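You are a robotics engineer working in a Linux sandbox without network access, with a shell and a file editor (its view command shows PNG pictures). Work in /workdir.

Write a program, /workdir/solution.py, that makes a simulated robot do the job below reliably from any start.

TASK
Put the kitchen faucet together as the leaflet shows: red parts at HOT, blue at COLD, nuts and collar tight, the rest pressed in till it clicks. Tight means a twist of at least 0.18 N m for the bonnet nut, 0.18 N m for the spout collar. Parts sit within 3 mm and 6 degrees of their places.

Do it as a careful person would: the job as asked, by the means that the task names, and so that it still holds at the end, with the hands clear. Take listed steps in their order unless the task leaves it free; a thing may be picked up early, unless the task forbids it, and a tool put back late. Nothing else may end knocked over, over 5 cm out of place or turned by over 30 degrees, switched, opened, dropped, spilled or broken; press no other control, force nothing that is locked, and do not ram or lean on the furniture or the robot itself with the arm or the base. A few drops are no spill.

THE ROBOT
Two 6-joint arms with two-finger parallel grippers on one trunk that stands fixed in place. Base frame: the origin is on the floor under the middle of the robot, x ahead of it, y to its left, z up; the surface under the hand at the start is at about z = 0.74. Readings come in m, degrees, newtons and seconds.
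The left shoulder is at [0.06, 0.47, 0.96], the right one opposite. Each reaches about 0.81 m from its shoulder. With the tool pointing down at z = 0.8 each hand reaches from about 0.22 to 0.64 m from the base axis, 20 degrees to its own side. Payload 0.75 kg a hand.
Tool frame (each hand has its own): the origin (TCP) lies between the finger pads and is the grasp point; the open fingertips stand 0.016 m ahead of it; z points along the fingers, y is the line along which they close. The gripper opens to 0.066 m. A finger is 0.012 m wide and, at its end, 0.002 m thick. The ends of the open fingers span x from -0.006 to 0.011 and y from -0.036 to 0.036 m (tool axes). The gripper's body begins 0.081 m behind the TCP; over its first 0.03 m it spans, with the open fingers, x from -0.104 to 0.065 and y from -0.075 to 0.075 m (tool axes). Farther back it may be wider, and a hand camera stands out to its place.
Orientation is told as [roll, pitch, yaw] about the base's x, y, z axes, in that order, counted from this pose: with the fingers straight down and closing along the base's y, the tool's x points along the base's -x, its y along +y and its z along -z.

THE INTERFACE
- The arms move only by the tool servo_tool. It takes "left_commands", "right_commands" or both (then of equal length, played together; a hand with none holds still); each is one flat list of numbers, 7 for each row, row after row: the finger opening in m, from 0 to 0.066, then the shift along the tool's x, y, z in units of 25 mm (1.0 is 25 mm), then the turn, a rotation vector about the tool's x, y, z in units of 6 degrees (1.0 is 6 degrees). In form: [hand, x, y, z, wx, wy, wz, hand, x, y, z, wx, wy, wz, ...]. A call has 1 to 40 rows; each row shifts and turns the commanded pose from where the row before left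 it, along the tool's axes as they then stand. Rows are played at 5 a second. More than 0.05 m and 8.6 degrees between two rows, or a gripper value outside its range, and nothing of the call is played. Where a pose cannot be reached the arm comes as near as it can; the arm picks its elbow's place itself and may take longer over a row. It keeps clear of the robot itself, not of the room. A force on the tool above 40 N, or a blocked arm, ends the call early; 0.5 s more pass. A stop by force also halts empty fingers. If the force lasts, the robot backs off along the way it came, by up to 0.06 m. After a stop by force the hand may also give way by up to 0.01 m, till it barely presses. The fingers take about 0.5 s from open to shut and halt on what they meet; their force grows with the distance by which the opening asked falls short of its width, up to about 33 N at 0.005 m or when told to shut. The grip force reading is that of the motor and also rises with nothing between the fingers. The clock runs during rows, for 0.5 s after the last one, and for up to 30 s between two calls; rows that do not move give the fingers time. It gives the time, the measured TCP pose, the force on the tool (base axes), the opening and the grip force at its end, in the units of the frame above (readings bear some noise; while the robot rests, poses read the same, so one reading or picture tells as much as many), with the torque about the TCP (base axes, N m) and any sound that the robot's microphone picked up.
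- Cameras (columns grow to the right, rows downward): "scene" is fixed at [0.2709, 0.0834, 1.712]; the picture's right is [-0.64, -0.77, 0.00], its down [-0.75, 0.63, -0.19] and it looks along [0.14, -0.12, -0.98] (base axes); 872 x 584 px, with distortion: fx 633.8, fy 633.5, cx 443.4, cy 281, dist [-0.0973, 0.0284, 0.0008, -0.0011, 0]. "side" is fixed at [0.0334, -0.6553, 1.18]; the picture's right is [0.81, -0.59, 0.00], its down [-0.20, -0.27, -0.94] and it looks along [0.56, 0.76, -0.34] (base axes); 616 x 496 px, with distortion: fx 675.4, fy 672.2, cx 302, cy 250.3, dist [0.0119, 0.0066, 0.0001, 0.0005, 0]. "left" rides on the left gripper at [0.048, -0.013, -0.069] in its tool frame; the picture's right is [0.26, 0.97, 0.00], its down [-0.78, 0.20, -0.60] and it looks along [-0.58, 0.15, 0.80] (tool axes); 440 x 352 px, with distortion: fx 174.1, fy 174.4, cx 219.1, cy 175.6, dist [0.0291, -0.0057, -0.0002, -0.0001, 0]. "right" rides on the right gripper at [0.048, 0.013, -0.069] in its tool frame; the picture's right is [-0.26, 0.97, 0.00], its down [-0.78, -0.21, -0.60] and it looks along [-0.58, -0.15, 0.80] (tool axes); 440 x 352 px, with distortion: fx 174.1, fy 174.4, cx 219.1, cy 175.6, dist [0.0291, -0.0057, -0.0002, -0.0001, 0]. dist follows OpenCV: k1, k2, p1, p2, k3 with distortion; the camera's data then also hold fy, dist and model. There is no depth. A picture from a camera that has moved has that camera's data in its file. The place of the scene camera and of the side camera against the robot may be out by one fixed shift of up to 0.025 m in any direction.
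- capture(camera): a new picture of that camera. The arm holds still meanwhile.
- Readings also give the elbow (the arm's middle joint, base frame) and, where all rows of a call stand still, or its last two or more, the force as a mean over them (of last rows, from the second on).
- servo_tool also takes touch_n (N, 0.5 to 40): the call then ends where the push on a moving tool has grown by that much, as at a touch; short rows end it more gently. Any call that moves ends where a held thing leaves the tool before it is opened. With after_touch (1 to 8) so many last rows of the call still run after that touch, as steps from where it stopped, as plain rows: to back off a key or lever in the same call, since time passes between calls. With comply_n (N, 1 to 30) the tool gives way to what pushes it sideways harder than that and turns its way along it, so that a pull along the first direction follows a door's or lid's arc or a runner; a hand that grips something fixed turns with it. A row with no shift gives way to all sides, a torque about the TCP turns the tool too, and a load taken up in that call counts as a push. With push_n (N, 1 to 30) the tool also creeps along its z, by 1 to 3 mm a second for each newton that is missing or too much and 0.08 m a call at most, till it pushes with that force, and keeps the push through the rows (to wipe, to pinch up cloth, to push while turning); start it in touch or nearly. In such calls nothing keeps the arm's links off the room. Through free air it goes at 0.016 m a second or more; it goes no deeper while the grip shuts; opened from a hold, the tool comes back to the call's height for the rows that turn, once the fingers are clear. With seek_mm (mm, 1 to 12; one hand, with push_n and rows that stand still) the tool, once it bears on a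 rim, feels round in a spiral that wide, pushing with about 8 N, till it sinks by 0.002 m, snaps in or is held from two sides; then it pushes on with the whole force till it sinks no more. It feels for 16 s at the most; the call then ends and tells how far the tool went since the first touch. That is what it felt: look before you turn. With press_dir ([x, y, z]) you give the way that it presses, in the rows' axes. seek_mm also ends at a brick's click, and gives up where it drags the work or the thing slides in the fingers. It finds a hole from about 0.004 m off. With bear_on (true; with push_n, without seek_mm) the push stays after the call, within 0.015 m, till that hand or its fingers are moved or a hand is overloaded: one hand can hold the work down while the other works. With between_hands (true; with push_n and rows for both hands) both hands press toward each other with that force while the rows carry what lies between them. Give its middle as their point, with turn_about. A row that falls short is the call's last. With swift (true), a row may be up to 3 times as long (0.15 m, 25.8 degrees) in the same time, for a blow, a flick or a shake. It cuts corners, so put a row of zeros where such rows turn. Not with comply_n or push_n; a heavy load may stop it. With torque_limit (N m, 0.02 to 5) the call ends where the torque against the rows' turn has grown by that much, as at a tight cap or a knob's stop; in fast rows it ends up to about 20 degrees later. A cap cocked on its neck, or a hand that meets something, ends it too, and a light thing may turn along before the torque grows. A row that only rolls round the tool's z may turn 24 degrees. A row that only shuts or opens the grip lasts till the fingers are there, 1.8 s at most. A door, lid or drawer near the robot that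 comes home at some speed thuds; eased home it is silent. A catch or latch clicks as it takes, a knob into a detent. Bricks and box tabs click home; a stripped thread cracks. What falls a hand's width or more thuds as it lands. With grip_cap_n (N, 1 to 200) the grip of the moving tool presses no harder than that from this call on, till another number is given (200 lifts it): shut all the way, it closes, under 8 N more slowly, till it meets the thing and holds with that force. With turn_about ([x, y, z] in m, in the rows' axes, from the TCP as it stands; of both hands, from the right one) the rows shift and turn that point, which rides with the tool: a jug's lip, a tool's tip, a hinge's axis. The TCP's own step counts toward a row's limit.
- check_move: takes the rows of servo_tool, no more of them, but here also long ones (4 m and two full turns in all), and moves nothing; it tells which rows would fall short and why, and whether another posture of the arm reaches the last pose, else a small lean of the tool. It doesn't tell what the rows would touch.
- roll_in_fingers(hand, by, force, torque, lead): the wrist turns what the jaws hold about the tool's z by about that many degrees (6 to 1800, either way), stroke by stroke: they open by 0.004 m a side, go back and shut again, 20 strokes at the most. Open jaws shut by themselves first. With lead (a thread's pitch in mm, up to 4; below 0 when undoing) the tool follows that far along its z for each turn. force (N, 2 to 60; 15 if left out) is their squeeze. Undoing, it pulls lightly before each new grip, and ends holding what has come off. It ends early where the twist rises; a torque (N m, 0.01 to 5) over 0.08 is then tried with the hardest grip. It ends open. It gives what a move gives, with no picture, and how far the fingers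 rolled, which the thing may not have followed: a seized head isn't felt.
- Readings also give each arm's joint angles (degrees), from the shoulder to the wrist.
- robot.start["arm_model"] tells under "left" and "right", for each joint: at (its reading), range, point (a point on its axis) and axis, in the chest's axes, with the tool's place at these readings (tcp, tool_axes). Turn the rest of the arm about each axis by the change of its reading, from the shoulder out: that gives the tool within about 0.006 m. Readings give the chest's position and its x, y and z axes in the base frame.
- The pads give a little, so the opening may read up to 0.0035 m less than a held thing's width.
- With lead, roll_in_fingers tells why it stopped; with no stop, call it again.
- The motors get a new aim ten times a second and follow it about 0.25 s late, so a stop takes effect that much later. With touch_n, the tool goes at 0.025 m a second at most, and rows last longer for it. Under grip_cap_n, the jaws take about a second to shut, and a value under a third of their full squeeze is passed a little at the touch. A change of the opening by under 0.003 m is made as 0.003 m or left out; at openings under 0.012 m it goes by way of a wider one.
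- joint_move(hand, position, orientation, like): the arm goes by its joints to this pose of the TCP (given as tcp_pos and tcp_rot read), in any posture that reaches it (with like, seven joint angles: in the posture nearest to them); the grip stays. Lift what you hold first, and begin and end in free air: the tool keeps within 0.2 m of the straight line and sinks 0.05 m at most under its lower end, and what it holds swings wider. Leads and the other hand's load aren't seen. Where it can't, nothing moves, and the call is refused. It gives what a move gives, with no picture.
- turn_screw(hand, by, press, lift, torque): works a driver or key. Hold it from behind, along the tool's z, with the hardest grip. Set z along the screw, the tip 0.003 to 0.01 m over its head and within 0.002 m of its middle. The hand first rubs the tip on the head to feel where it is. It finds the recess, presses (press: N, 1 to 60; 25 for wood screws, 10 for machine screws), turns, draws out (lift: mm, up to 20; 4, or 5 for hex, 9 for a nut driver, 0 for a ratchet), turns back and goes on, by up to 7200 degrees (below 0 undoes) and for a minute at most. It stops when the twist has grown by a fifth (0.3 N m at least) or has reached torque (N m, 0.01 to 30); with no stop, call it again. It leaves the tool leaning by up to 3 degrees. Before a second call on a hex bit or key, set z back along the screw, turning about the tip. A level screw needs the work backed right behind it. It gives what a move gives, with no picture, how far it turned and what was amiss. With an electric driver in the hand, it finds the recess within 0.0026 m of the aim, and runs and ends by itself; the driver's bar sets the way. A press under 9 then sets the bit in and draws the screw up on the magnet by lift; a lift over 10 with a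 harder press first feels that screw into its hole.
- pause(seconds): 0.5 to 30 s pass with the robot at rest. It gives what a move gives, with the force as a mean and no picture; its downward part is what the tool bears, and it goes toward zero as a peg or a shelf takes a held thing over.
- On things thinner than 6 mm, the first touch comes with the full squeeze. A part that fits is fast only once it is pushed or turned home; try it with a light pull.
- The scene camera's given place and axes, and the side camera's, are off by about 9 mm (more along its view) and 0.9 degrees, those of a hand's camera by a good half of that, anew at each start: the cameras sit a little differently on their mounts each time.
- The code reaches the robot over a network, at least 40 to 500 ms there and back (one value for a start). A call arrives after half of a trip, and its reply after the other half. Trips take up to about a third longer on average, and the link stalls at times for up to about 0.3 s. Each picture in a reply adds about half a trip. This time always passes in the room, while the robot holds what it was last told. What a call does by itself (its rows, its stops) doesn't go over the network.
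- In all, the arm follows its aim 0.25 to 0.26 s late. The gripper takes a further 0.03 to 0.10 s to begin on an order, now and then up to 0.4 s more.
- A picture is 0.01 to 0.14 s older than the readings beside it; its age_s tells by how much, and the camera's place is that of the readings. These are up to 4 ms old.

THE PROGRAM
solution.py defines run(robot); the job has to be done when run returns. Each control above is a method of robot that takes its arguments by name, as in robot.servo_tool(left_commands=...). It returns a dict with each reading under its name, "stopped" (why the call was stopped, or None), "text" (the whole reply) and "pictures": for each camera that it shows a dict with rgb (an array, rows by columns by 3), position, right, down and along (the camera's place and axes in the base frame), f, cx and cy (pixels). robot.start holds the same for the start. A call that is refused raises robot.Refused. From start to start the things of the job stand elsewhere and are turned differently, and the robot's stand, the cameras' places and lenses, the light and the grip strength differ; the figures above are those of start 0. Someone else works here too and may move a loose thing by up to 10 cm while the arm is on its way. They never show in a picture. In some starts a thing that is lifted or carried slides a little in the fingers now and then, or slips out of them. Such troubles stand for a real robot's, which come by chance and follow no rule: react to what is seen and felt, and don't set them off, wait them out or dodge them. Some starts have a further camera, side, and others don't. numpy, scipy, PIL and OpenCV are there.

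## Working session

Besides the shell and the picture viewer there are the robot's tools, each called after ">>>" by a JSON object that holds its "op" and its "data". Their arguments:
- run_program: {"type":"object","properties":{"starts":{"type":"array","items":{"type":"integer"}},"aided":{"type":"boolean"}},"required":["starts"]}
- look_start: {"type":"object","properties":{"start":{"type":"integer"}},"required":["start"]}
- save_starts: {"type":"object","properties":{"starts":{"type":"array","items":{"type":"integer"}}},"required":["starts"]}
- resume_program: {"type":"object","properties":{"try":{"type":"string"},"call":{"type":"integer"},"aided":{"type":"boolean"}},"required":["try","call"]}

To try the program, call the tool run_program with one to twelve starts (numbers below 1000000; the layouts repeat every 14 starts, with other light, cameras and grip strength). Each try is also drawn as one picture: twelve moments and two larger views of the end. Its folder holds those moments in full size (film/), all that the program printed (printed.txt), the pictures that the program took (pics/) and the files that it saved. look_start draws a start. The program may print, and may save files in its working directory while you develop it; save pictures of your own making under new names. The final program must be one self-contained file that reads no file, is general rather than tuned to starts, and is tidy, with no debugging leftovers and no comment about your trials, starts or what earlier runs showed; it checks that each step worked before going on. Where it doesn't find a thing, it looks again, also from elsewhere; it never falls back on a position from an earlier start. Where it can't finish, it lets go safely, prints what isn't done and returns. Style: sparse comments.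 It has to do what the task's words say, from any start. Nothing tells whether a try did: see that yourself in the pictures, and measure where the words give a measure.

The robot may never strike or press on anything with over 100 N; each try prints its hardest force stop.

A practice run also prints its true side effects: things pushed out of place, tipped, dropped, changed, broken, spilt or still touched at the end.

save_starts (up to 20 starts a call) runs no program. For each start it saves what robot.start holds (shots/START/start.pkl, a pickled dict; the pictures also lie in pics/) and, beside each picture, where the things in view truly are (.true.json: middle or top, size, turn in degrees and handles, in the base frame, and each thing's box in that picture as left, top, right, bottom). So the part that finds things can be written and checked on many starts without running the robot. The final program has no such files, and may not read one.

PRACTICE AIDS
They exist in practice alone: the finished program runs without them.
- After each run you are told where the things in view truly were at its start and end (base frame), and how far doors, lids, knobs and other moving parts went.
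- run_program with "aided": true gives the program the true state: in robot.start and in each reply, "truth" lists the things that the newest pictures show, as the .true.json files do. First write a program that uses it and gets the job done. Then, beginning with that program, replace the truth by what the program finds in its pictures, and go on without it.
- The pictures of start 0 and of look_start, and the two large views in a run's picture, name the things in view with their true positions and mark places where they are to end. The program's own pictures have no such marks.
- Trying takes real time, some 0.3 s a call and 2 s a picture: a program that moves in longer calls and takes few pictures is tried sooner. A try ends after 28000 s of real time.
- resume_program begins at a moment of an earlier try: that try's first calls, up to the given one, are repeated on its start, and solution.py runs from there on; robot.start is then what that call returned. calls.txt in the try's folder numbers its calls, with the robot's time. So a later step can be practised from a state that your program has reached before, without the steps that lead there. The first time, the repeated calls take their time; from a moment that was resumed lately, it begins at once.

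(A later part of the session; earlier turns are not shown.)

```bash
cd /workdir && cat src/c_models.py
```

```text
# ---------------------------------------------------------------- shapes

TABLE, SLAB, DECK, PORT_TOP = .74, .7908, .8098, .835
SLAB_BOX, DECK_BOX = (np.array([(-x, -y, 0), (x, y, z)]) for x, y, z in ((.0643, .159, SLAB), (.031, .135, DECK)))
TUNNEL = (-1, -.11, 0), (1, .11, SLAB - .021)  # the slab stands on two runners
BENCH, SHELF = ((-.27, -.35), (.12, .34)), np.array([.03, .36])
HOT, MIDDLE, COLD = (np.array([0, y, 0.]) for y in (.1016, 0, -.1016))
PORTS = [(HOT, 13.95 * MM, 10.13 * MM), (MIDDLE, 15.45 * MM, 12.2 * MM), (COLD, 13.95 * MM, 10.13 * MM)]


def rectangle(x0, x1, y0, y1, z):
    corners = np.array([(x0, y0, z), (x1, y0, z), (x1, y1, z), (x0, y1, z)])
    for a, b in zip(corners, np.roll(corners, 1, 0)):
        yield a, b, (a + b) / 2 - corners.mean(0)


def faucet_body(eye):
    pieces = []
    for a, b, out in rectangle(*SLAB_BOX.T[:2].ravel(), SLAB):
        drop = .02 * UP * ((eye - a) @ out > 0)
        pieces.append(segment(a - drop, b - drop, out / 20 - drop, GREY, 5 * MM))
    for s, kind in ((1, RED), (-1, BLUE)):
        pieces += [segment(*side, kind, 2.5 * MM) for side in rectangle(-.05875, -.03673, s * .0766, s * .1266, SLAB)]
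    for centre, outer, bore in PORTS:
        top = centre + PORT_TOP * UP
        rim = ring(top, outer, BRASS)
        rim[3][rim[2] @ (eye - top) > outer] = ANY
        pieces += [rim, ring(top, bore, ANY)] + flanks(centre, outer, DECK + .003, PORT_TOP - .002, eye, BRASS)
    edges = joined(pieces)
    hidden = behind_box(edges[0], eye, DECK_BOX[0] + SLAB * UP, DECK_BOX[1] + MM * UP)
    for centre, outer, _ in PORTS:
        hidden |= behind_cylinder(edges[0], eye, centre, outer - .4 * MM, SLAB, PORT_TOP - .4 * MM)
    return [e[~hidden] for e in edges]


def finger_section(width, side, back):
    """Corners of a finger's cross-section, so many mm behind its tip."""
    front, rear = 8.33 + .2 * back, -1.5 - .359 * back
    inner, outer = (side * (width / 2 / MM + y) for y in (.101 * back, 1.71 + .448 * back))
    return np.c_[[front, front, rear, rear], [inner, outer, outer, inner], np.full(4, 15.8 - back)] * MM


def fingers(width):
    def model(eye):
        pieces = []
        for side in (1, -1):
            tip, near, far = (finger_section(width, side, back) for back in (0, 22, 45))
            faces = side * np.cross(near - tip, np.roll(tip, -1, 0) - tip)
            faces /= norm(faces, axis=1)[:, None]
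            seen = ((eye - tip) * faces).sum(1) > 0
            for i in range(4):
                if seen[i] != seen[i - 1]:
                    pieces.append(segment(tip[i], (near if i in (1, 2) else far)[i], faces[i] + faces[i - 1], DARK, 1.5 * MM))
                if seen[i]:
                    pieces.append(segment(tip[i], tip[(i + 1) % 4], UP, DARK))
        return joined(pieces)
    return model


def gripper_hulls(width):
    for side in (1, -1):
        yield np.r_[finger_section(width, side, 0), finger_section(width, side, 72)]
        yield np.array([(x, side * (width / 2 + y), z) for x in (-.03, .021)
                        for y, z in ((.008, -.036), (.026, -.036), (.036, -.05), (.036, -.075), (.01, -.075))])
    yield np.array(list(itertools.product((-.1, .0), (-.075, .075), (-.069, -.072))))


def grid(low, high, step):
    return np.array(list(itertools.product(*(np.linspace(a, b, int((b - a) / step) + 2) for a, b in zip(low, high)))))


GRIPPER_BODY = np.concatenate([grid(*box) for box in (
    ((-30, -76, -105), (26, 76, -80), 14), ((-116, -26, -137), (-60, 26, -96), 14), ((-60, -16, -135), (-30, 16, -105), 17),
    ((26, -27, -92), (66, 27, -62), 14), ((-35, -35, -230), (35, 35, -105), 24))]) * MM


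def gripper_points(width):
    blades = [finger_section(width, side, back) for side in (1, -1) for back in (0, 4, 9, 15, 22, 30, 40, 50)]
    knuckle = grid((-.03, width / 2 + .008, -.075), (.021, width / 2 + .032, -.042), .018)
    return np.concatenate([GRIPPER_BODY, knuckle, knuckle * [1, -1, 1], *blades, *((b + np.roll(b, 1, 0)) / 2 for b in blades)])


def outside(excess):
    """Signed distance from a box, given how far a point exceeds it along each axis."""
    return norm(np.maximum(excess, 0), axis=-1) + np.minimum(excess.max(-1), 0)


def box_distance(P, low, high):
    return outside(np.maximum(np.array(low) - P, P - high))


def cylinder_distance(P, r, z0, z1):
    return outside(np.c_[norm(P[:, :2], axis=1) - r, np.maximum(z0 - P[:, 2], P[:, 2] - z1)])


NEAR, ROUND, FAR = 1, 0, -1


class Part:
    """A round part, in mm from its foot: solids (radius, from, to), rims (radius, height, kind, side),
    walls and coloured bands (radius, from, to, kind), and the bore's radius at the foot and at the top."""

    period, tilt, rest = 0., 0., np.eye(4)

    def __init__(self, name, solids, rims, walls=(), bands=(), bores=()):
        self.name, self.solids, self.bores = name, np.array(solids) * MM, np.array(bores) * MM
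        self.rims = [(r * MM, z * MM, kind, side) for r, z, kind, side in rims]
        self.walls, self.bands = ([(r * MM, z0 * MM, z1 * MM, kind) for r, z0, z1, kind in each] for each in (walls, bands))
        self.radius, _, self.height = self.solids.max(0)
        self.points = np.concatenate(self.hulls())

    def pieces(self, eye):
        for r, z, kind, side in self.rims:
            rim = ring(z * UP, r, kind, 16 + 2 * int(r / MM))
            yield [e[side * (rim[2] @ eye - r) >= 0] for e in rim]
        for r, z0, z1, kind in self.walls:
            yield from flanks(np.zeros(3), r, z0, z1, eye, kind)
        yield from self.limbs(eye)

    def limbs(self, eye):
        return []

    def stripes(self, eye):
        for r, z0, z1, kind in self.bands:
            for z, end in ((z0, -UP), (z1, UP)):
                P, tangent, out, kinds = ring(z * UP, r, kind, 48)
                yield [e[out @ eye > r] for e in (P, tangent, np.tile(end, (48, 1)), kinds)]

    def hides(self, P, eye):
        cores = self.solids + np.array([-.5, .3, -1.5]) * MM
        return np.any([behind_cylinder(P, eye, np.zeros(3), *core) for core in cores], 0)

    def hulls(self):
        return [np.r_[ring(z0 * UP, r, 0, 12)[0], ring(z1 * UP, r, 0, 12)[0]] for r, z0, z1 in self.solids]

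    def distance(self, P):
        return np.min([cylinder_distance(P, *solid) for solid in self.solids], 0)

    def __call__(self, eye):
        edges = joined(self.pieces(eye))
        seen = ~self.hides(edges[0], eye)
        return [e[seen] for e in edges]


class Handle(Part):
    """A cross handle, whose balls and spokes show edges of some kind at some radii."""

    period = np.pi / 2
    balls = [23.8 * MM * heading(a) + 22 * MM * UP for a in np.arange(4) * np.pi / 2]

    def __init__(self, ball, spoke, kind):
        super().__init__("cross handle", [(14.3, 0, 2), (11, 2, 32.1)], [(11, 32.1, GREY, ROUND), (4.5, 31.3, ANY, ROUND)])
        self.ball, self.spoke, self.kind = ball * MM, spoke * MM, kind

    def limbs(self, eye):
        for ball in self.balls:
            out = ball * [1, 1, 0] / norm(ball[:2])
            across = np.cross(out, eye - ball) / norm(np.cross(out, eye - ball))
            for side in (across, -across):
                end = ball + self.spoke * side
                yield segment(end - .012 * out, end - .005 * out, side, self.kind, 1.5 * MM)
            along = np.cross(eye - ball, across) / norm(eye - ball)
            a = np.radians(np.arange(-120, 121, 24))[:, None]
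            rim = np.cos(a) * along + np.sin(a) * across
            yield ball + self.ball * rim, np.cos(a) * across - np.sin(a) * along, rim, np.full(len(a), self.kind)

    def hulls(self):
        cube = np.array(list(itertools.product((-.005, .005), repeat=3)))
        return super().hulls() + [np.r_[ball + cube, ball * [0, 0, 1] + cube] for ball in self.balls]

    def distance(self, P):
        return np.minimum(super().distance(P), cylinder_distance(P, .029, .017, .027))


class Spout(Part):
    """The gooseneck, with its outlet toward -x."""

    period, tube, seal, bend, shoulder, outlet = 2 * np.pi, .0089, .0203, .055, .1515, np.array([-.11, 0, 0])

    def __init__(self, name, lowest):
        a = np.linspace(0, np.pi, 50)[:, None]
        rise = np.arange(lowest, self.shoulder, .003)[:, None]
        self.line = np.r_[rise * UP, self.bend * (np.cos(a) - 1) * [1, 0, 0] + (self.shoulder + self.bend * np.sin(a)) * UP,
                          self.outlet + np.arange(.148, .131, -.003)[:, None] * UP]
        super().__init__(name, [(8.9, 0, 217)], [])

    def pieces(self, eye):
        along = np.gradient(self.line, axis=0)
        along /= norm(along, axis=1)[:, None]
        toward = eye - self.line
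        toward -= along * (toward * along).sum(1)[:, None]
        far = norm(toward, axis=1)[:, None]
        k = np.minimum(self.tube / far, .9)
        for side in (1, -1):
            out = (side * np.cross(along, toward) * np.sqrt(1 - k * k) + k * toward) / far
            yield self.line + self.tube * out, along, out, np.full(len(out), ANY)
        yield from flanks(self.outlet, .0108, .114, .129, eye, ANY)

    def slip(self, pic, T):
        """How far up from a pose, in the camera's frame, the upper O-ring puts the spout. Unseen, it's below the picture."""
        z = np.arange(-.03, .05, .0005)
        near = np.array([heading(bearing(inv(T)[:3, 3]) + a) for a in span(.6, .3)])
        X = apply(T, self.tube * near[:, None] + z[:, None] * UP)
        u = pic.pixels(X)
        shown, light = pic.shows(X, u)[2], np.log(pic.sample(u).mean((0, 2)) + 10)
        step = (np.roll(light, -2) - np.roll(light, 2)) * shown
        edges = z[2:-2][(step > np.maximum(np.roll(step, -1), .3))[2:-2] & (step >= np.roll(step, 1))[2:-2]]
        return (edges.max() if len(edges) else z[shown.argmax()] - .005) - self.seal

    def hides(self, P, eye):
        return np.zeros(len(P), bool)

    def hulls(self):
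        line = np.r_[np.zeros((1, 3)), self.line[::5], [self.outlet + .122 * UP]]
        ball = np.r_[np.eye(3), -np.eye(3)] * .011
        return [np.r_[a + ball, b + ball] for a, b in zip(line, line[1:])]

    def distance(self, P):
        x, z = P[:, 0] + self.bend, P[:, 2] - self.shoulder
        legs = np.minimum(np.hypot(x - self.bend, np.maximum(-P[:, 2], 0)),
                          np.hypot(x + self.bend, np.maximum(.122 - P[:, 2], 0)))
        return np.hypot(np.where(z > 0, np.hypot(x, z) - self.bend, legs), P[:, 1]) - .011


class Stance:
    """A way in which a part can lie on the table. Rest is its pose over the place where it lies."""

    def __init__(self, shape, kinds, tilt, spin=0):
        self.shape, self.kinds, self.height = shape, kinds, shape.height
        self.tilt, self.period = tilt * DEG, 2 * np.pi if tilt % 180 else shape.period
        R = expm([0, self.tilt, 0]) @ expm(UP * spin * DEG * bool(shape.period))
        x, _, z = R @ shape.points.T
        self.rest = pose([-(x.min() + x.max()) / 2, 0, -z.min()], R)

    def __call__(self, eye):
        eye, pieces = apply(inv(self.rest), eye), []
        for (r, z0, z1), kind in zip(self.shape.solids, self.kinds):
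            pieces += flanks(np.zeros(3), r, z0, z1, eye, kind)
            for z, end in ((z0, -UP), (z1, UP)):
                P, tangent, out, kinds = ring(z * UP, r, kind, 16 + 2 * int(r / MM))
                pieces.append([e[(out @ eye > r) | ((eye - z * UP) @ end > 0)] for e in (P, tangent, out + end, kinds)])
        ends = zip(self.shape.bores, (0, self.shape.height), (-UP, UP))
        pieces += [ring(z * UP, r, ANY, 16 + 2 * int(r / MM)) for r, z, end in ends if (eye - z * UP) @ end > 0]
        edges = joined([*pieces, *self.shape.limbs(eye)])
        edges[3][self.shape.hides(edges[0], 2 * edges[0] - eye)] = ANY
        edges = joined([edges, *self.shape.stripes(eye)])
        seen = ~self.shape.hides(edges[0], eye)
        return placed(self.rest, [e[seen] for e in edges])


class Board:
    """A wooden block that parts come in."""

    period, tilt, rest = 2 * np.pi, 0., np.eye(4)

    def __init__(self, name, x, y, z):
        self.name, self.box = name, np.array([(-x, -y, 0), (x, y, z)]) * MM

    def distance(self, P):
        return box_distance(P, *self.box)

    def __call__(self, eye):
        return joined(segment(*side, ANY, 5 * MM) for side in rectangle(*self.box.T[:2].ravel(), self.box[1, 2]))


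def cartridge(name, colour):
    return Part(name, [(10, 0, 25), (12.45, 25, 28), (8.2, 28, 40), (3.9, 40, 56)],
                [(3.25, 56, ANY, ROUND), (8, 38.4, colour, FAR), (8.2, 28, colour, NEAR), (3.9, 40, ANY, NEAR),
                 (12.45, 28, ANY, ROUND), (12.45, 25, ANY, NEAR)],
                [(3.9, 41, 55, ANY), (8.2, 29, 38, colour), (10, 15, 24, ANY)],
                [(10, 4, 7, colour), (10, 17, 20, colour), (8.2, 28.3, 39.7, colour)])


def button(name, colour):
    return Part(name, [(3.5, 0, 5), (9.1, 5, 14)], [(9, 14, colour, FAR), (9, 5, colour, NEAR)], [(9.1, 6, 13, colour)])


RED_CARTRIDGE, BLUE_CARTRIDGE = cartridge("red cartridge", RED), cartridge("blue cartridge", BLUE)
RED_BUTTON, BLUE_BUTTON = button("red button", RED), button("blue button", BLUE)
NUT = Part("bonnet nut", [(17, 16, 18.2), (18.9, 0, 16)],
           [(17, 18.2, ANY, ROUND), (8.55, 16.8, ANY, ROUND), (18.9, 1.2, BRASS, NEAR)], [(18.9, 2, 15, BRASS)], bores=(14.4, 8.55))
COLLAR = Part("spout collar", [(18.5, 23, 25.1), (20.4, 0, 23)], [(18.45, 25.1, GREY, ROUND), (9.72, 23.95, ANY, ROUND)],
              bores=(15.9, 9.72))
HANDLE, RAISED_HANDLE = Handle(4.8, 2.8, GREY), Handle(5.9, 3.9, ANY)  # near the table, the chrome's outline mirrors the wood
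BUSHING = Part("spout bushing", [(12, 0, 20), (13.6, 20, 29)],
               [(13.5, 29, WHITE, FAR), (13.3, 29, ANY, NEAR), (9.1, 29, DARK, ROUND), (13.6, 20, ANY, NEAR)],
               [(13.6, 21, 28, ANY)])
SPOUT, BARE_SPOUT = Spout("spout", .05), Spout("spout", .003)
SPOUT_BOARD, CARTRIDGE_BOARD = Board("spout board", 95, 36, 44), Board("cartridge board", 102, 40, 18)

# How many there are of each shape, the holes in the boards that parts come in, and where to look first for the others.
STOCK = {CARTRIDGE_BOARD: 1, SPOUT_BOARD: 1, SPOUT: 1, NUT: 2, COLLAR: 1, HANDLE: 2,
         BUSHING: 1, RED_CARTRIDGE: 1, BLUE_CARTRIDGE: 1, RED_BUTTON: 1, BLUE_BUTTON: 1}
HOLES = {SPOUT: (SPOUT_BOARD, (.075, .018, .002)), BUSHING: (SPOUT_BOARD, (-.076, -.016, .024)),
         RED_CARTRIDGE: (CARTRIDGE_BOARD, (-.072, 0, .004)), BLUE_CARTRIDGE: (CARTRIDGE_BOARD, (-.017, 0, .004)),
         RED_BUTTON: (CARTRIDGE_BOARD, (.033, 0, .013)), BLUE_BUTTON: (CARTRIDGE_BOARD, (.078, 0, .013))}
ZONES = {CARTRIDGE_BOARD: ((-.2, .15), (.11, .34)), SPOUT_BOARD: ((-.14, -.33), (.11, -.14)), HANDLE: ((-.27, -.35), (-.04, .34))}
# A part's stances on level ground, some more for when it leans on something, and the tilts from which it drops nearer to upright.
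STANCES = {shape: [Stance(shape, kinds, tilt) for tilt in tilts] for shape, kinds, tilts in (
    (BUSHING, (GREY, GREY), (0, 85, 180)), (NUT, (BRASS, BRASS), (0, 90, 180)), (COLLAR, (GREY, GREY), (0, 90, 180)),
    (RED_CARTRIDGE, (ANY, ANY, RED, ANY), (0, 84)), (BLUE_CARTRIDGE, (ANY, ANY, BLUE, ANY), (0, 84)),
    (RED_BUTTON, (RED, RED), (0, 41, 90, 180)), (BLUE_BUTTON, (BLUE, BLUE), (0, 41, 90, 180)))}
STANCES[HANDLE] = [HANDLE] + [Stance(HANDLE, (GREY, GREY), *angles) for angles in ((45, 11), (45, -11), (56, 45), (180, 0))]
LEANINGS = {shape: [Stance(shape, stances[1].kinds, tilt, spin) for tilt in (30, 60, 120, 150)
                    for spin in (0, 45)[:1 + (shape is HANDLE)]] for shape, stances in STANCES.items()}
BRINKS = {shape: [Stance(shape, (), tilt, 45 * (tilt > 45)) for tilt in tilts] for shape, tilts in (
    (BUSHING, (16, 115)), (NUT, (25, 102)), (COLLAR, (22, 106)), (HANDLE, (18, 92)),
    (RED_CARTRIDGE, (8,)), (BLUE_CARTRIDGE, (8,)), (RED_BUTTON, (110,)), (BLUE_BUTTON, (110,)))}
# How a part's colour differs from the wood's, if not by being bluer.
TINTS = {RED_CARTRIDGE: (1, -1, 0), RED_BUTTON: (1, -1, 0), NUT: (0, 1, -1), BUSHING: (-.7, .3, 1)}
```

```bash
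cd /workdir && cat src/d_arm.py
```

```text
# ---------------------------------------------------------------- one arm

class Trouble(Exception):
    """A step went wrong and may be tried again."""


class Lost(Trouble):
    """A thing isn't where it was taken to be."""


JOINTS = [0, 1, 3, 4, 5, 6]
OPEN, SHUT = .066, .003
PLATFORM = .15, .82  # front and top of the robot's own stand
PAD, WRIST = np.array([.0034, 0, .011]), np.array([0, 0, -.2])  # the middle of the grip and of the wrist, in the tool's frame
SAG = np.array([0, 1.19, .57, 0, .05, 0]) * DEG
FRICTION = np.array([.25, .7, .38, .12, .08, .29]) * DEG
STIFFNESS = np.array([43, 262, 222, 75, 38, 10.4])
CALIBRATION_PRIOR = 1 / np.r_[.04, .04, .003, [2.5 * DEG] * 6, [6 * MM] * 3, [.5 * DEG] * 3] ** 2
VIEW_NOISE = spread(.35, .12)


def find_faucet(pic, model, cov):
    """The faucet's fit in a picture whose pose is known to within a covariance, or None."""
    cov, slab = adjoint(pic.T) @ cov @ adjoint(pic.T).T, adjoint(pose(SLAB * UP))
    doubt = np.sqrt(np.diag(inv(slab) @ cov @ inv(slab).T)[:3].max())
    fit, vague = Fit([(pic, pic.T)], model, np.eye(4), cov), doubt > 4 * MM
    if vague or fit.quality < .6:
        wide = span(np.clip(2 * doubt, .024, .12), .004)
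        moves = lattice(wide, wide, [0], span((12 if vague else 4) * DEG, 2 * DEG))
        loose = cov + slab @ spread(6, 1) @ slab.T
        far = search([(pic, pic.T)], model, np.eye(4), loose, moves, 5, 1.5, (9, 6, 4, 3, 2, 1.5, 1.5))
        if far.score > fit.score + (0 if vague else 20 + fit.score / 4):
            fit = far
    if fit.support > 40 and fit.quality > max(.52 - fit.support / 2000, .4):
        return fit


class Arm:
    """Moves one arm in the faucet's frame, calibrated by what its camera sees."""

    def __init__(self, robot, side):
        self.robot, self.side, self.sign = robot, side, 1 if side == "left" else -1
        start, model = robot.start, robot.start["arm_model"][side]
        chest = pose(start["chest position"], nearest_rotation(start["chest axes"]))
        self.zero = np.radians(model["at"])[JOINTS]
        self.limits = np.radians(model["range"])[JOINTS] + np.array([3, -3]) * DEG
        self.points = apply(chest, np.array(model["point"])[JOINTS])
        axes = np.array(model["axis"])[JOINTS] @ chest[:3, :3].T
        self.axes = axes / norm(axes, axis=1)[:, None]
        self.rest = chest @ pose(model["tcp"], nearest_rotation(model["tool_axes"]))
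        self.base, self.errors, self.sightings = pose([-.5, 0, 0]), np.zeros(15), {}
        self.cov, self.fix = np.diag(1 / CALIBRATION_PRIOR), np.eye(4)
        self.sounds, self.failures = [], []
        self.read(start)
        self.mount = inv(self.chain(self.q)[0]) @ Picture(start["pictures"][side]).T
        self.finger_fit = self.thing = self.held = self.gripped = None
        self.opening, self.sag, self.drift, self.rub = OPEN, SAG.copy(), np.zeros(6), np.zeros(6)
        self.aim, self.load = self.q - SAG, np.zeros(3)

    # Kinematics

    def chain(self, q):
        """Tool pose and Jacobian in the base frame, as the motors reckon them."""
        T, points, axes = np.eye(4), [], []
        for point, axis, turn in zip(self.points, self.axes, q - self.zero):
            points.append(apply(T, point))
            axes.append(T[:3, :3] @ axis)
            R = expm(axis * turn)
            T = T @ pose(point - R @ point, R)
        T, axes = T @ self.rest, np.array(axes)
        return T, np.r_[np.cross(axes, T[:3, 3] - np.array(points)).T, axes.T]

    def forward(self, q):
        """True tool pose and Jacobian in the faucet's frame."""
        T, J = self.chain(q + self.errors[3:9])
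        B = self.fix @ pose(self.errors[:3]) @ self.base
        return B @ T, np.kron(np.eye(2), B[:3, :3]) @ J

    @property
    def tool(self):
        return self.forward(self.q)[0]

    @property
    def eye(self):
        return self.mount @ twist(self.errors[9:])

    def azimuth(self, p):
        return bearing(p - apply(pose(self.errors[:3]) @ self.base, self.points[1]))

    def allows(self, q, spare=0):
        """Tells whether a posture keeps off the joints' ends, the singular postures and the robot's stand."""
        slack = min(*(q - self.limits[:, 0]), *(self.limits[:, 1] - q), q[2] - 17 * DEG, q[4] - 9 * DEG, 84 * DEG - abs(q[3]))
        if slack <= spare * 5 * DEG:
            return False
        return outside(apply(self.chain(q)[0], GRIPPER_BODY)[:, ::2] - PLATFORM).min() > .039 + spare * .007

    def outline(self, q, body):
        """Where points that ride on the tool lie, and some round the forearm."""
        T, J = self.forward(q)
        inward = J[3:, 3] * np.sign(self.axes[3] @ (self.points[2] - self.points[4]))
        forearm = apply(T, WRIST) + np.arange(0, .24, .025)[:, None] * inward
        return np.concatenate([apply(T, body), *(forearm + .035 * d for d in np.r_[np.eye(3)[:2], -np.eye(3)])])

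    def inverse(self, goal, seed=None):
        """Joint angles for a tool pose, or None if it's out of easy reach."""
        q = seed
        if seed is None:
            q = np.array([0, 25, 75, 0, 70, 0]) * DEG
            q[0] = self.azimuth(self.forward(q)[0][:3, 3]) - self.azimuth(goal[:3, 3])
            turn = self.forward(q)[0][:3, :3].T @ goal[:3, 1]
            q[5] = np.arctan2(turn[0], turn[1])
        for _ in range(25):
            T, J = self.forward(q)
            e = np.r_[goal[:3, 3] - T[:3, 3], logm(goal[:3, :3] @ T[:3, :3].T)]
            if abs(e).max() < 2e-5:
                q = wrap(q)
                return q if self.allows(q) else None
            step = solve(J.T @ J + 1e-6 * np.eye(6), J.T @ e)
            q = q + step / max(1, abs(step).max() / .4)
        return None

    # Motion

    def read(self, reply):
        get = lambda name: np.array(reply[f"{self.side}_{name}"], float)
        q = np.radians(get("joint angles"))[JOINTS]
        T, J = self.chain(q)
        R = Rotation.from_euler("xyz", get("tcp_rot"), degrees=True).as_matrix() @ DOWNWARD
        e, w = np.r_[get("tcp_pos") - T[:3, 3], logm(R @ T[:3, :3].T)], np.repeat([100., 1.], 3)
        self.q = q + solve(J.T * w @ J + np.eye(6), J.T * w @ e)
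        self.width, self.torque = float(get("width")), self.base[:3, :3] @ get("wrist_torque")
        if reply.get("heard"):
            self.sounds.append(str(reply["heard"]))

    def heft(self, q):
        """Scales sag and friction, which at the shoulder grow with the reach."""
        lever = apply(self.chain(q)[0], [0, 0, -.13]) - self.points[1]
        return np.array([1, norm(lever[:2]) / .5, 1, 1, 1, 1])

    def play(self, aims, opening=None, rest=1, **options):
        """Sends joint aims as rows of the tool's steps."""
        self.opening = self.opening if opening is None else float(np.clip(opening, 0, OPEN))
        rows, before = [], self.chain(self.aim)[0]
        for aim in [*aims, *[aims[-1] if len(aims) else self.aim] * rest]:
            after = self.chain(aim)[0]
            step = untwist(inv(before) @ after)
            n = int(max(norm(step[:3]) / .049, norm(step[3:]) / (8.4 * DEG))) + 1
            for i in range(n):
                shift = expm(-step[3:] * i / n) @ step[:3] / n
                rows.append(([self.opening, *(shift / .025), *(step[3:] / n / (6 * DEG))], aim))
            before = after
        for i in range(0, len(rows), 40):
            reply = self.servo([round(float(x), 6) for row, _ in rows[i:i + 40] for x in row], **options)
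            self.aim = rows[i:i + 40][-1][1]
            if reply["stopped"] or any("out of reach" in key for key in reply):
                self.jump(self.q)
                raise Trouble(reply["stopped"] or f"the {self.side} hand fell short")

    def servo(self, numbers, **options):
        reply = self.robot.servo_tool(**{self.side + "_commands": numbers}, **options)
        self.read(reply)
        return reply

    def seek(self):
        """Has the robot feel round for the hole under what the hand holds."""
        self.servo([self.opening, 0, 0, 0, 0, 0, 0] * 3, push_n=5, seek_mm=4, press_dir=(-self.tool[2, :3]).tolist())
        self.jump(self.q)

    def jump(self, q):
        """Goes straight to joint angles, which also pins down the command."""
        self.drift, self.rub, self.load = np.zeros(6), np.zeros(6), np.zeros(3)
        self.aim = q - self.sag * self.heft(q)
        T = self.chain(self.aim)[0]
        angles = Rotation.from_matrix(T[:3, :3] @ DOWNWARD).as_euler("xyz", degrees=True)
        self.read(self.robot.joint_move(hand=self.side, position=T[:3, 3].tolist(), orientation=angles.tolist(),
                                        like=np.insert(np.degrees(self.aim), 2, 0).tolist()))

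    def follow(self, path, load=None, tip=PAD, **options):
        """Runs through joint angles, leading each joint by its sag and friction.

        In contact, the load is the force that a point of the tool is to end up exerting."""
        aims, start, last, before = [], self.q, self.q, self.load
        self.load = np.zeros(3) + (0 if load is None else load)
        path = list(path) + [path[-1]] * (int(norm(self.load - before) / 4) + 1 - len(path))
        for i, q in enumerate(path):
            self.rub = np.clip(self.rub + (q - last) / (.04 * DEG), -1, 1)
            self.drift = self.drift * np.exp(-abs(q - last) / (3 * DEG))
            lead, heft = np.zeros(6), self.heft(q)
            if load is not None:
                T, J = self.forward(q)
                force = before + (self.load - before) * (i + 1) / len(path)
                lead = (adjoint(pose(-T[:3, :3] @ tip)) @ J)[:3].T @ force / STIFFNESS
                self.rub = np.where(abs(q - last) < .5 * DEG, np.clip(self.rub + lead / (.1 * DEG), -1, 1), self.rub)
            aims.append(q + (FRICTION * self.rub - self.sag) * heft - self.drift + lead)
            last = q
        try:
            self.play(aims, **options)
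        except Trouble:
            if load is None and self.width > SHUT:
                self.retrace([start, *path])
            raise
        if load is None:
            error = np.clip(self.q - self.aim + (FRICTION * self.rub - self.sag) * heft, -DEG, DEG)
            self.sag, self.drift = np.clip(self.sag + .2 * error / heft, SAG - .5 * DEG, SAG + .5 * DEG), .8 * error

    def retrace(self, way):
        """Goes back along a way on which the arm was stopped."""
        got = norm(np.array(way) - self.q, axis=1).argmin()
        self.follow(way[max(got - 1, 0)::-1], load=0)

    def reach(self, goal):
        q = self.inverse(goal)
        if q is None:
            raise Trouble(f"the {self.side} hand can't reach {goal[:3, 3].round(3)}")
        return q

    def swing(self, start, end, pace):
        """Joint angles from one posture to another, eased at both ends, and how far along each is."""
        way = norm((self.forward(end)[0] - self.forward(start)[0])[:3, 3])
        s = np.linspace(0, 1, int(1.5 * max(way / pace, abs(end - start).max() / (8 * DEG))) + 2)[1:]
        s = s * s * (3 - 2 * s)
        return start + s[:, None] * (end - start), s

    def move(self, goal, pace, **options):
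        """Goes to a tool pose in a straight line."""
        here, path = self.tool[:3, 3], []
        for guess, s in zip(*self.swing(self.q, self.reach(goal), pace)):
            q = self.inverse(pose(here + s * (goal[:3, 3] - here), self.forward(guess)[0][:3, :3]), guess)
            path.append(guess if q is None else q)
        self.follow(path, **options)

    def miss(self, goal, tip=PAD):
        """How far a point of the tool, and the tool's turn, fall short of a pose."""
        T = self.tool
        return np.r_[apply(goal, tip) - apply(T, tip), logm(goal[:3, :3] @ T[:3, :3].T)]

    def settle(self, goal, tip=PAD, within=.7 * MM, tries=4):
        """Creeps up on a pose, mostly with the big joints, which take finer steps."""
        weight = 1 / np.array([.2 * MM, .2 * MM, .6 * MM, .5 * DEG, .5 * DEG, DEG]) ** 2
        for _ in range(tries):
            e = self.miss(goal, tip)
            if norm(e[:2]) < within and abs(e[2]) < 2 * within and norm(e[3:]) < DEG:
                return True
            T, J = self.forward(self.q)
            J = adjoint(pose(-T[:3, :3] @ tip)) @ J
            cost = 1 / (np.array([1, 1, 1, .5, .5, .7]) * DEG) ** 2
            for _ in range(2):
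                step = solve(J.T * weight @ J + np.diag(cost), J.T * weight @ e)
                idle = abs(step) < np.array([.04, .07, .05, .3, .3, .4]) * DEG
                cost[idle] = 1e12
            self.follow([self.q + step * ~idle], rest=1)
        return False

    def grip(self, opening, **options):
        self.play([], opening, rest=3, **options)

    def fold(self):
        """Draws the hand in toward its shoulder, where it can swing freely."""
        azimuth = self.azimuth(self.tool[:3, 3])
        shoulder = apply(self.base, self.points[1]) * [1, 1, 0]
        self.jump(self.inverse(hand_pose(shoulder + .255 * heading(azimuth) + 1.04 * UP, azimuth)))

    # Sight

    def look(self):
        pic = Picture(self.robot.capture(camera=self.side)["pictures"][self.side])
        pic.T, pic.q = self.tool @ self.eye, self.q
        for hull in gripper_hulls(self.width):
            pic.cover(apply(inv(self.eye), hull))
        return pic

    def find_fingers(self):
        """Places the camera against the open fingers."""
        pic = self.look()
        pic.free[:] = 1
        moves = lattice(span(.014, .002), span(.014, .002), span(.018, .002), [0])
        fit = search([(pic, self.mount)], fingers(self.width), np.eye(4), spread(4, .5), moves, 4, 1.5, (6, 4, 3, 2, 1.5, 1.5))
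        if fit.quality < .7:
            return False
        eye = inv(fit.T) @ self.mount
        self.finger_fit = eye, inv(inv(adjoint(eye).T @ fit.info @ adjoint(eye) + np.eye(6)) + spread(.2, .15))
        self.calibrate()
        return True

    def camera_jacobian(self, q):
        T, J = self.forward(q)
        back = adjoint(inv(self.eye)) @ np.kron(np.eye(2), T[:3, :3].T)
        return T @ self.eye, np.c_[back[:, :3], back @ J, np.eye(6)]

    def calibrate(self):
        """Solves for the base's shift, the joints' offsets and the camera's mounting."""
        self.fix = np.eye(4)
        for _ in range(3):
            terms = []
            for q, (seen, weight) in self.sightings.items():
                camera, J = self.camera_jacobian(np.array(q))
                terms.append((untwist(inv(seen) @ camera), J, weight))
            if self.finger_fit:
                terms.append((untwist(inv(self.finger_fit[0]) @ self.eye), np.eye(15)[9:], self.finger_fit[1]))
            step = np.zeros(15)
            for robust in (0, .1, .1, .1):
                A, b = np.diag(CALIBRATION_PRIOR), CALIBRATION_PRIOR * self.errors
                for e, J, W in terms:
                    left = e + J @ step
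                    JW = J.T @ W / (1 + robust * left @ W @ left)
                    A, b = A + JW @ J, b + JW @ e
                step = -solve(A, b)
            self.errors, self.cov = self.errors + step, inv(A)
            if abs(step).max() < 5e-4:
                break

    def register(self, pic, model=faucet_body):
        """Refines the calibration, and the picture's pose, by the faucet in it."""
        pic.T, J = self.camera_jacobian(pic.q)
        fit = find_faucet(pic, model, 2 * J @ self.cov @ J.T + 8 * VIEW_NOISE)
        if not fit:
            return False
        seen = inv(fit.T) @ pic.T
        weight = inv(inv(adjoint(seen).T @ fit.info @ adjoint(seen) + np.eye(6)) + VIEW_NOISE)
        self.sightings[tuple(pic.q)] = seen, weight
        self.calibrate()
        camera = self.camera_jacobian(pic.q)[0]
        pic.T = camera @ twist(VIEW_NOISE @ weight @ untwist(inv(camera) @ seen))
        self.fix = pic.T @ inv(camera)
        return True
```

```bash
cd /workdir && cat src/a_geom.py src/b_vision.py
```

```text
"""Puts the kitchen faucet together.

Each hand's camera is calibrated on the faucet's body and on the hand's own fingers, and all poses are kept in the
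faucet's frame: its origin is on the floor under the middle port, with HOT toward +y. Parts are found by fitting
their edges, measured again in the fingers, and checked by sight once they are pressed or screwed home."""

import contextlib
import copy
import itertools

import cv2
import numpy as np
from numpy.linalg import inv, norm, solve
from scipy.ndimage import gaussian_filter, median_filter
from scipy.sparse.csgraph import dijkstra
from scipy.spatial.transform import Rotation

MM, DEG = 1e-3, np.pi / 180
UP = np.array([0., 0., 1.])
DOWNWARD = np.diag([-1., 1., -1.])


# ---------------------------------------------------------------- geometry

def expm(v):
    return cv2.Rodrigues(np.asarray(v, float))[0]


def logm(R):
    return Rotation.from_matrix(R).as_rotvec()


def pose(p=(0, 0, 0), R=np.eye(3)):
    T = np.eye(4)
    T[:3, :3], T[:3, 3] = R, p
    return T


def twist(v):
    return pose(v[:3], expm(v[3:]))


def untwist(T):
    return np.r_[T[:3, 3], logm(T[:3, :3])]


def upright(p, yaw=0.):
    return pose(p, expm(UP * yaw))


def apply(T, P):
    return np.asarray(P) @ T[:3, :3].T + T[:3, 3]


def adjoint(T):
    """Carries a small twist from T's own frame to the outer one."""
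    R = T[:3, :3]
    return np.block([[R, np.cross(T[:3, 3], R.T).T], [np.zeros((3, 3)), R]])


def nearest_rotation(columns):
    u, _, v = np.linalg.svd(np.array(columns, float).T)
    return u @ v


def spread(mm, deg):
    """Covariance of a pose from its standard deviations."""
    return np.diag(np.r_[np.ones(3) * mm * MM, np.ones(3) * deg * DEG] ** 2)


def wrap(a, period=2 * np.pi):
    return (a + period / 2) % period - period / 2


def first(items):
    return items[0]


def heading(a):
    return np.array([np.cos(a), np.sin(a), 0.])


def bearing(d):
    return np.arctan2(d[1], d[0])


def yaw_of(T):
    return np.arctan2(T[1, 0] - T[0, 1], T[0, 0] + T[1, 1])


def tilt_of(T):
    return np.arctan2(norm(T[:2, 2]), T[2, 2])


def hand_pose(p, azimuth, lean=0.):
    """Tool pose with the fingers down, leaning toward the azimuth."""
    return pose(p, expm(UP * azimuth) @ expm([0, -lean, 0]) @ DOWNWARD)


# ---------------------------------------------------------------- edge fitting

ANY, RED, BLUE, BRASS, GREY, DARK, WHITE = range(7)
HUES = np.array([[0, 0, 0], [1, -.7, -.3], [-.8, 0, .8], [.45, .45, -.9], [-.8, 0, .8],
                 [-.33, -.33, -.33], [.33, .33, .33]])


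class Picture:
    def __init__(self, data):
        self.rgb = cv2.GaussianBlur(data["rgb"].astype(np.float32), (0, 0), .6)
        self.f = np.array([data["f"], data.get("fy", data["f"])])
        self.centre = np.array([data["cx"], data["cy"]])
        self.dist = np.array(data.get("dist", np.zeros(5)))
        self.T = pose(data["position"], nearest_rotation([data[k] for k in ("right", "down", "along")]))
        self.free = np.ones(self.rgb.shape[:2], np.uint8)

    def slopes(self, blur):
        """Gradients of the tint and of the brightness, along the columns and the rows."""
        known = self.__dict__.setdefault("known", {})
        if blur not in known:
            image = cv2.GaussianBlur(self.rgb, (0, 0), blur)
            light = image.mean(2, keepdims=True) + 10
            known[blur] = [cv2.Sobel(np.dstack([image / light, np.log(light)]), cv2.CV_32F, *d) / 8 for d in ((1, 0), (0, 1))]
        return known[blur]

    def pixels(self, X):
        n = np.clip(X[..., :2] / np.maximum(X[..., 2:], 1e-4), -1.9, 1.9)
        x, y, k = n[..., 0], n[..., 1], self.dist
        r = x * x + y * y
        g = 1 + r * (k[0] + r * k[1])
        return np.stack([x * g + 2 * k[2] * x * y + k[3] * (r + 2 * x * x),
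                         y * g + 2 * k[3] * x * y + k[2] * (r + 2 * y * y)], -1) * self.f + self.centre

    def shows(self, X, u):
        h, w = self.free.shape
        i, j = np.round(u[..., 1]).astype(int), np.round(u[..., 0]).astype(int)
        inside = (X[..., 2] > .008) & (i > 1) & (j > 1) & (i < h - 2) & (j < w - 2)
        return inside & (self.free[np.clip(i, 0, h - 1), np.clip(j, 0, w - 1)] > 0)

    def sees(self, P):
        """Tells which points in the outer frame it shows from near enough."""
        X = apply(inv(self.T), P)
        return self.shows(X, self.pixels(X)) & (norm(X, axis=-1) < .5)

    def sample(self, u, image=None):
        u = u.astype(np.float32)
        return cv2.remap(self.rgb if image is None else image, u[..., 0], u[..., 1],
                         cv2.INTER_LINEAR, borderMode=cv2.BORDER_REPLICATE)

    def cover(self, X, margin=3):
        """Marks the hull of points in the camera's frame as hidden."""
        hull = cv2.convexHull(np.round(self.pixels(X)).astype(np.int32))
        cv2.fillConvexPoly(self.free, hull, 0)
        cv2.polylines(self.free, [hull], True, 0, 2 * margin)

    def project(self, T, edges):
        """Pixels, outward normals and visibility of edge points."""
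        P, tangent, outward, _ = edges
        X = apply(T, P)
        u = self.pixels(X)
        t, o = (self.pixels(apply(T, P + 1e-4 * d)) - u for d in (tangent, outward))
        n = np.c_[t[:, 1], -t[:, 0]] / (norm(t, axis=1)[:, None] + 1e-12)
        return u, n * np.where((n * o).sum(1) < 0, -1, 1)[:, None], self.shows(X, u)

    def probe(self, u, n, kind, reach):
        """Offset along each normal to the likeliest edge, and its weight."""
        s = np.arange(-reach - 1, reach + 1.01, .5)
        side = np.c_[-n[:, 1], n[:, 0]]
        line = sum(self.sample(u[:, None] + n[:, None] * s[:, None] + a * side[:, None]) for a in (-1, 0, 1)) / 3
        light = line.mean(2)
        step = (line[:, :-2] - line[:, 2:]) / (light.mean(1)[:, None, None] + 15)
        tint = line / (light[..., None] + 10)
        along = lambda g: np.maximum(np.einsum("nsc,nc->ns", g, HUES[kind]), 0)
        e = np.where(np.isin(kind, (RED, BLUE, DARK, WHITE))[:, None], along(step), norm(step, axis=2) / 1.7)
        if reach > 2.5:
            e = np.where(((kind > ANY) & (kind < DARK))[:, None], along(tint[:, :-2] - tint[:, 2:]), e)
        peak = (e[:, 1:-1] >= e[:, :-2]) & (e[:, 1:-1] > e[:, 2:])
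        score = peak * np.sqrt(e[:, 1:-1]) * np.exp(-(s[2:-2] / reach) ** 2)
        i, j = np.arange(len(u)), score.argmax(1) + 1
        a, b, c = e[i, j - 1], e[i, j], e[i, j + 1]
        offset = s[j + 1] + .5 * np.clip(.5 * (a - c) / np.minimum(a - 2 * b + c, -1e-9), -.5, .5)
        return offset, (score.max(1) > 0) * b ** 2 / (b ** 2 + .05 ** 2)


class Fit:
    """Fits a model's edges to views, given as pairs of a picture and its camera's pose.

    T is the model's pose and cov how far it may be off, in its own frame."""

    def __init__(self, views, model, T, cov, reaches=(4, 3, 2, 1.5, 1.5)):
        x, prior = np.zeros(6), inv(cov)
        self.T, self.info, self.quality, self.support = T, np.zeros((6, 6)), 0., 0.
        for reach in reaches:
            found = [self.match(pic, inv(camera) @ T, x, model, reach) for pic, camera in views]
            found = [f for f in found if f]
            if not found:
                return
            misses = lambda x: np.concatenate([f[0](x) for f in found])
            weight = np.concatenate([f[1] for f in found])
            r, sigma, step = misses(x), max(.3, reach / 4), np.zeros(6)
            J = np.stack([(misses(x + e * 1e-5) - r) / 1e-5 for e in np.eye(6)], 1)
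            for power in (1, 1, 2, 2):
                w = weight / (1 + ((r + J @ step) / sigma) ** 2) ** power / (2 * sigma) ** 2
                H = J.T @ (J * w[:, None])
                step = -solve(H + prior, J.T @ (w * r) + prior @ x)
            x = x + step
        hits = weight * (abs(misses(x)) < .8)
        self.T, self.info, self.quality, self.support = T @ twist(x), H, hits.mean(), hits.sum()

    @property
    def score(self):
        return self.quality * self.support

    @staticmethod
    def match(pic, T, x, model, reach):
        edges = model(inv(T @ twist(x))[:3, 3])
        u, n, ok = pic.project(T @ twist(x), edges)
        if ok.sum() < 8:
            return None
        P, u, n = edges[0][ok], u[ok], n[ok]
        offset, weight = pic.probe(u, n, edges[3][ok], reach)
        target = u + n * offset[:, None]
        return lambda x: ((pic.pixels(apply(T @ twist(x), P)) - target) * n).sum(1), weight


def evidence(pic, T, model, moves, blur, most):
    """Edge evidence for a model at T in the camera's frame after each of the moves."""
    edges = model(inv(T)[:3, 3])
    edges = [e[::len(e) // most + 1] for e in edges]
    n, kind = pic.project(T, edges)[1], edges[3]
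    tinted = (kind > ANY) & (kind < DARK)
    mix = np.c_[HUES[kind] * tinted[:, None], np.where(kind == DARK, -.5, .5) * ~tinted]
    scores = []
    for chunk in np.array_split(T @ moves, len(moves) // 2000 + 1):
        X = (edges[0] @ chunk[:, :3, :3].transpose(0, 2, 1) + chunk[:, None, :3, 3]).astype(np.float32)
        u = pic.pixels(X)
        gx, gy = (np.einsum("mnc,nc->mn", pic.sample(u, slope), mix) for slope in pic.slopes(blur))
        across, along = -gx * n[:, 0] - gy * n[:, 1], abs(gx * n[:, 1] - gy * n[:, 0])
        across, along = np.where(kind == ANY, abs(across) / 2, across), np.where(kind == ANY, along / 2, along / 4)
        gain = np.sqrt(np.clip(across, 0, .1)) - np.sqrt(np.minimum(along, .1)) - .01
        scores.append((gain * pic.shows(X, u)).mean(1))
    return np.concatenate(scores)


def peaks(poses, scores, count, apart):
    """The best of the poses, each some way off the others."""
    scores = scores.copy()
    for _ in range(min(count, len(scores))):
        best = poses[scores.argmax()]
        yield best
        scores[(abs(poses - best)[:, :3] / [20 * apart, 20 * apart, 20 * apart, apart]).max((1, 2)) < 1] = -np.inf


def search(views, model, T, cov, moves, tries=3, blur=1., reaches=(3, 2, 1.5, 1.5), most=400):
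    """The best fit among the most promising of the moves."""
    scores = sum(evidence(pic, inv(camera) @ T, model, moves, blur, most) for pic, camera in views)
    fits = [Fit(views, model, T @ move, cov, reaches) for move in peaks(moves, scores, tries, 3 * MM)]
    return max(fits, key=lambda f: f.score)


def scan(pics, model, low, high, z, yaws, count):
    """Likely poses of an upright model in a rectangle, by all the pictures that show it."""
    poses, scores, tile = [], [], .064
    shifts = lattice(*[np.arange(-.03, .031, .004)] * 2, [0], [0])
    for x, y in itertools.product(*(np.arange(a + tile / 2, b + tile / 2, tile) for a, b in zip(low, high))):
        near = [pic for pic in pics if pic.sees(shifts[::51, :3, 3] + [x, y, z]).any()]
        for yaw in yaws if near else []:
            T, moves = upright([x, y, z], yaw), upright([0, 0, 0], -yaw) @ shifts @ upright([0, 0, 0], yaw)
            poses.append(T @ moves)
            total = sum(evidence(pic, inv(pic.T) @ T, model, moves, 1.5, 48) for pic in near)
            scores.append(total / np.sqrt(len(near) + 1))
    return list(peaks(np.concatenate(poses), np.concatenate(scores), count, .02)) if poses else []


def lattice(*ranges):
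    """All moves by x, y, z and yaw from four lists."""
    x, y, z, a = (g.ravel() for g in np.meshgrid(*ranges))
    moves = np.tile(np.eye(4), (len(x), 1, 1))
    moves[:, :3, 3] = np.c_[x, y, z]
    moves[:, :2, :2] = np.c_[np.cos(a), -np.sin(a), np.sin(a), np.cos(a)].reshape(-1, 2, 2)
    return moves


def span(half, step):
    n = int(round(half / step))
    return np.arange(-n, n + 1) * step


# A model maps the eye's place to its visible edges: points, tangents, outward directions, kinds.

def segment(a, b, outward, kind, step=2 * MM):
    a, b = np.array(a, float), np.array(b, float)
    n = max(1, int(norm(b - a) / step + .437))
    P = a + (b - a) * (np.arange(n)[:, None] + .5) / n
    return P, np.tile((b - a) / norm(b - a), (n, 1)), np.tile(outward, (n, 1)), np.full(n, kind)


def ring(centre, r, kind, n=32):
    a = np.arange(n) * 2 * np.pi / n
    out = np.c_[np.cos(a), np.sin(a), 0 * a]
    return centre + r * out, np.cross(UP, out), out, np.full(n, kind)


def flanks(centre, r, z0, z1, eye, kind):
    d = eye[:2] - centre[:2]
    if norm(d) < 1.1 * r:
        return []
    outs = [heading(bearing(d) + s * np.arccos(r / norm(d))) for s in (1, -1)]
    return [segment(centre + r * o + z0 * UP, centre + r * o + z1 * UP, o, kind) for o in outs]


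def joined(pieces):
    return [np.concatenate(x) for x in zip(*pieces)]


def placed(T, edges):
    return apply(T, edges[0]), edges[1] @ T[:3, :3].T, edges[2] @ T[:3, :3].T, edges[3]


def behind_cylinder(P, eye, centre, r, z0, z1):
    d, q = eye - P + 1e-9, P - centre
    a, b, c = (d[:, :2] ** 2).sum(1), (q * d)[:, :2].sum(1), (q[:, :2] ** 2).sum(1) - r * r
    root = np.sqrt(np.maximum(b * b - a * c, 0))
    ends = np.sort((np.array([z0, z1]) - q[:, 2:]) / d[:, 2:])
    return np.minimum(np.minimum((root - b) / a, ends[:, 1]), 1) > np.maximum(np.maximum(-(root + b) / a, ends[:, 0]), 0)


def behind_box(P, eye, low, high):
    a, b = ((np.array(c) - P) / (eye - P + 1e-9) for c in (low, high))
    return np.minimum(np.maximum(a, b).min(-1), 1) > np.maximum(np.minimum(a, b).max(-1), 0)
```

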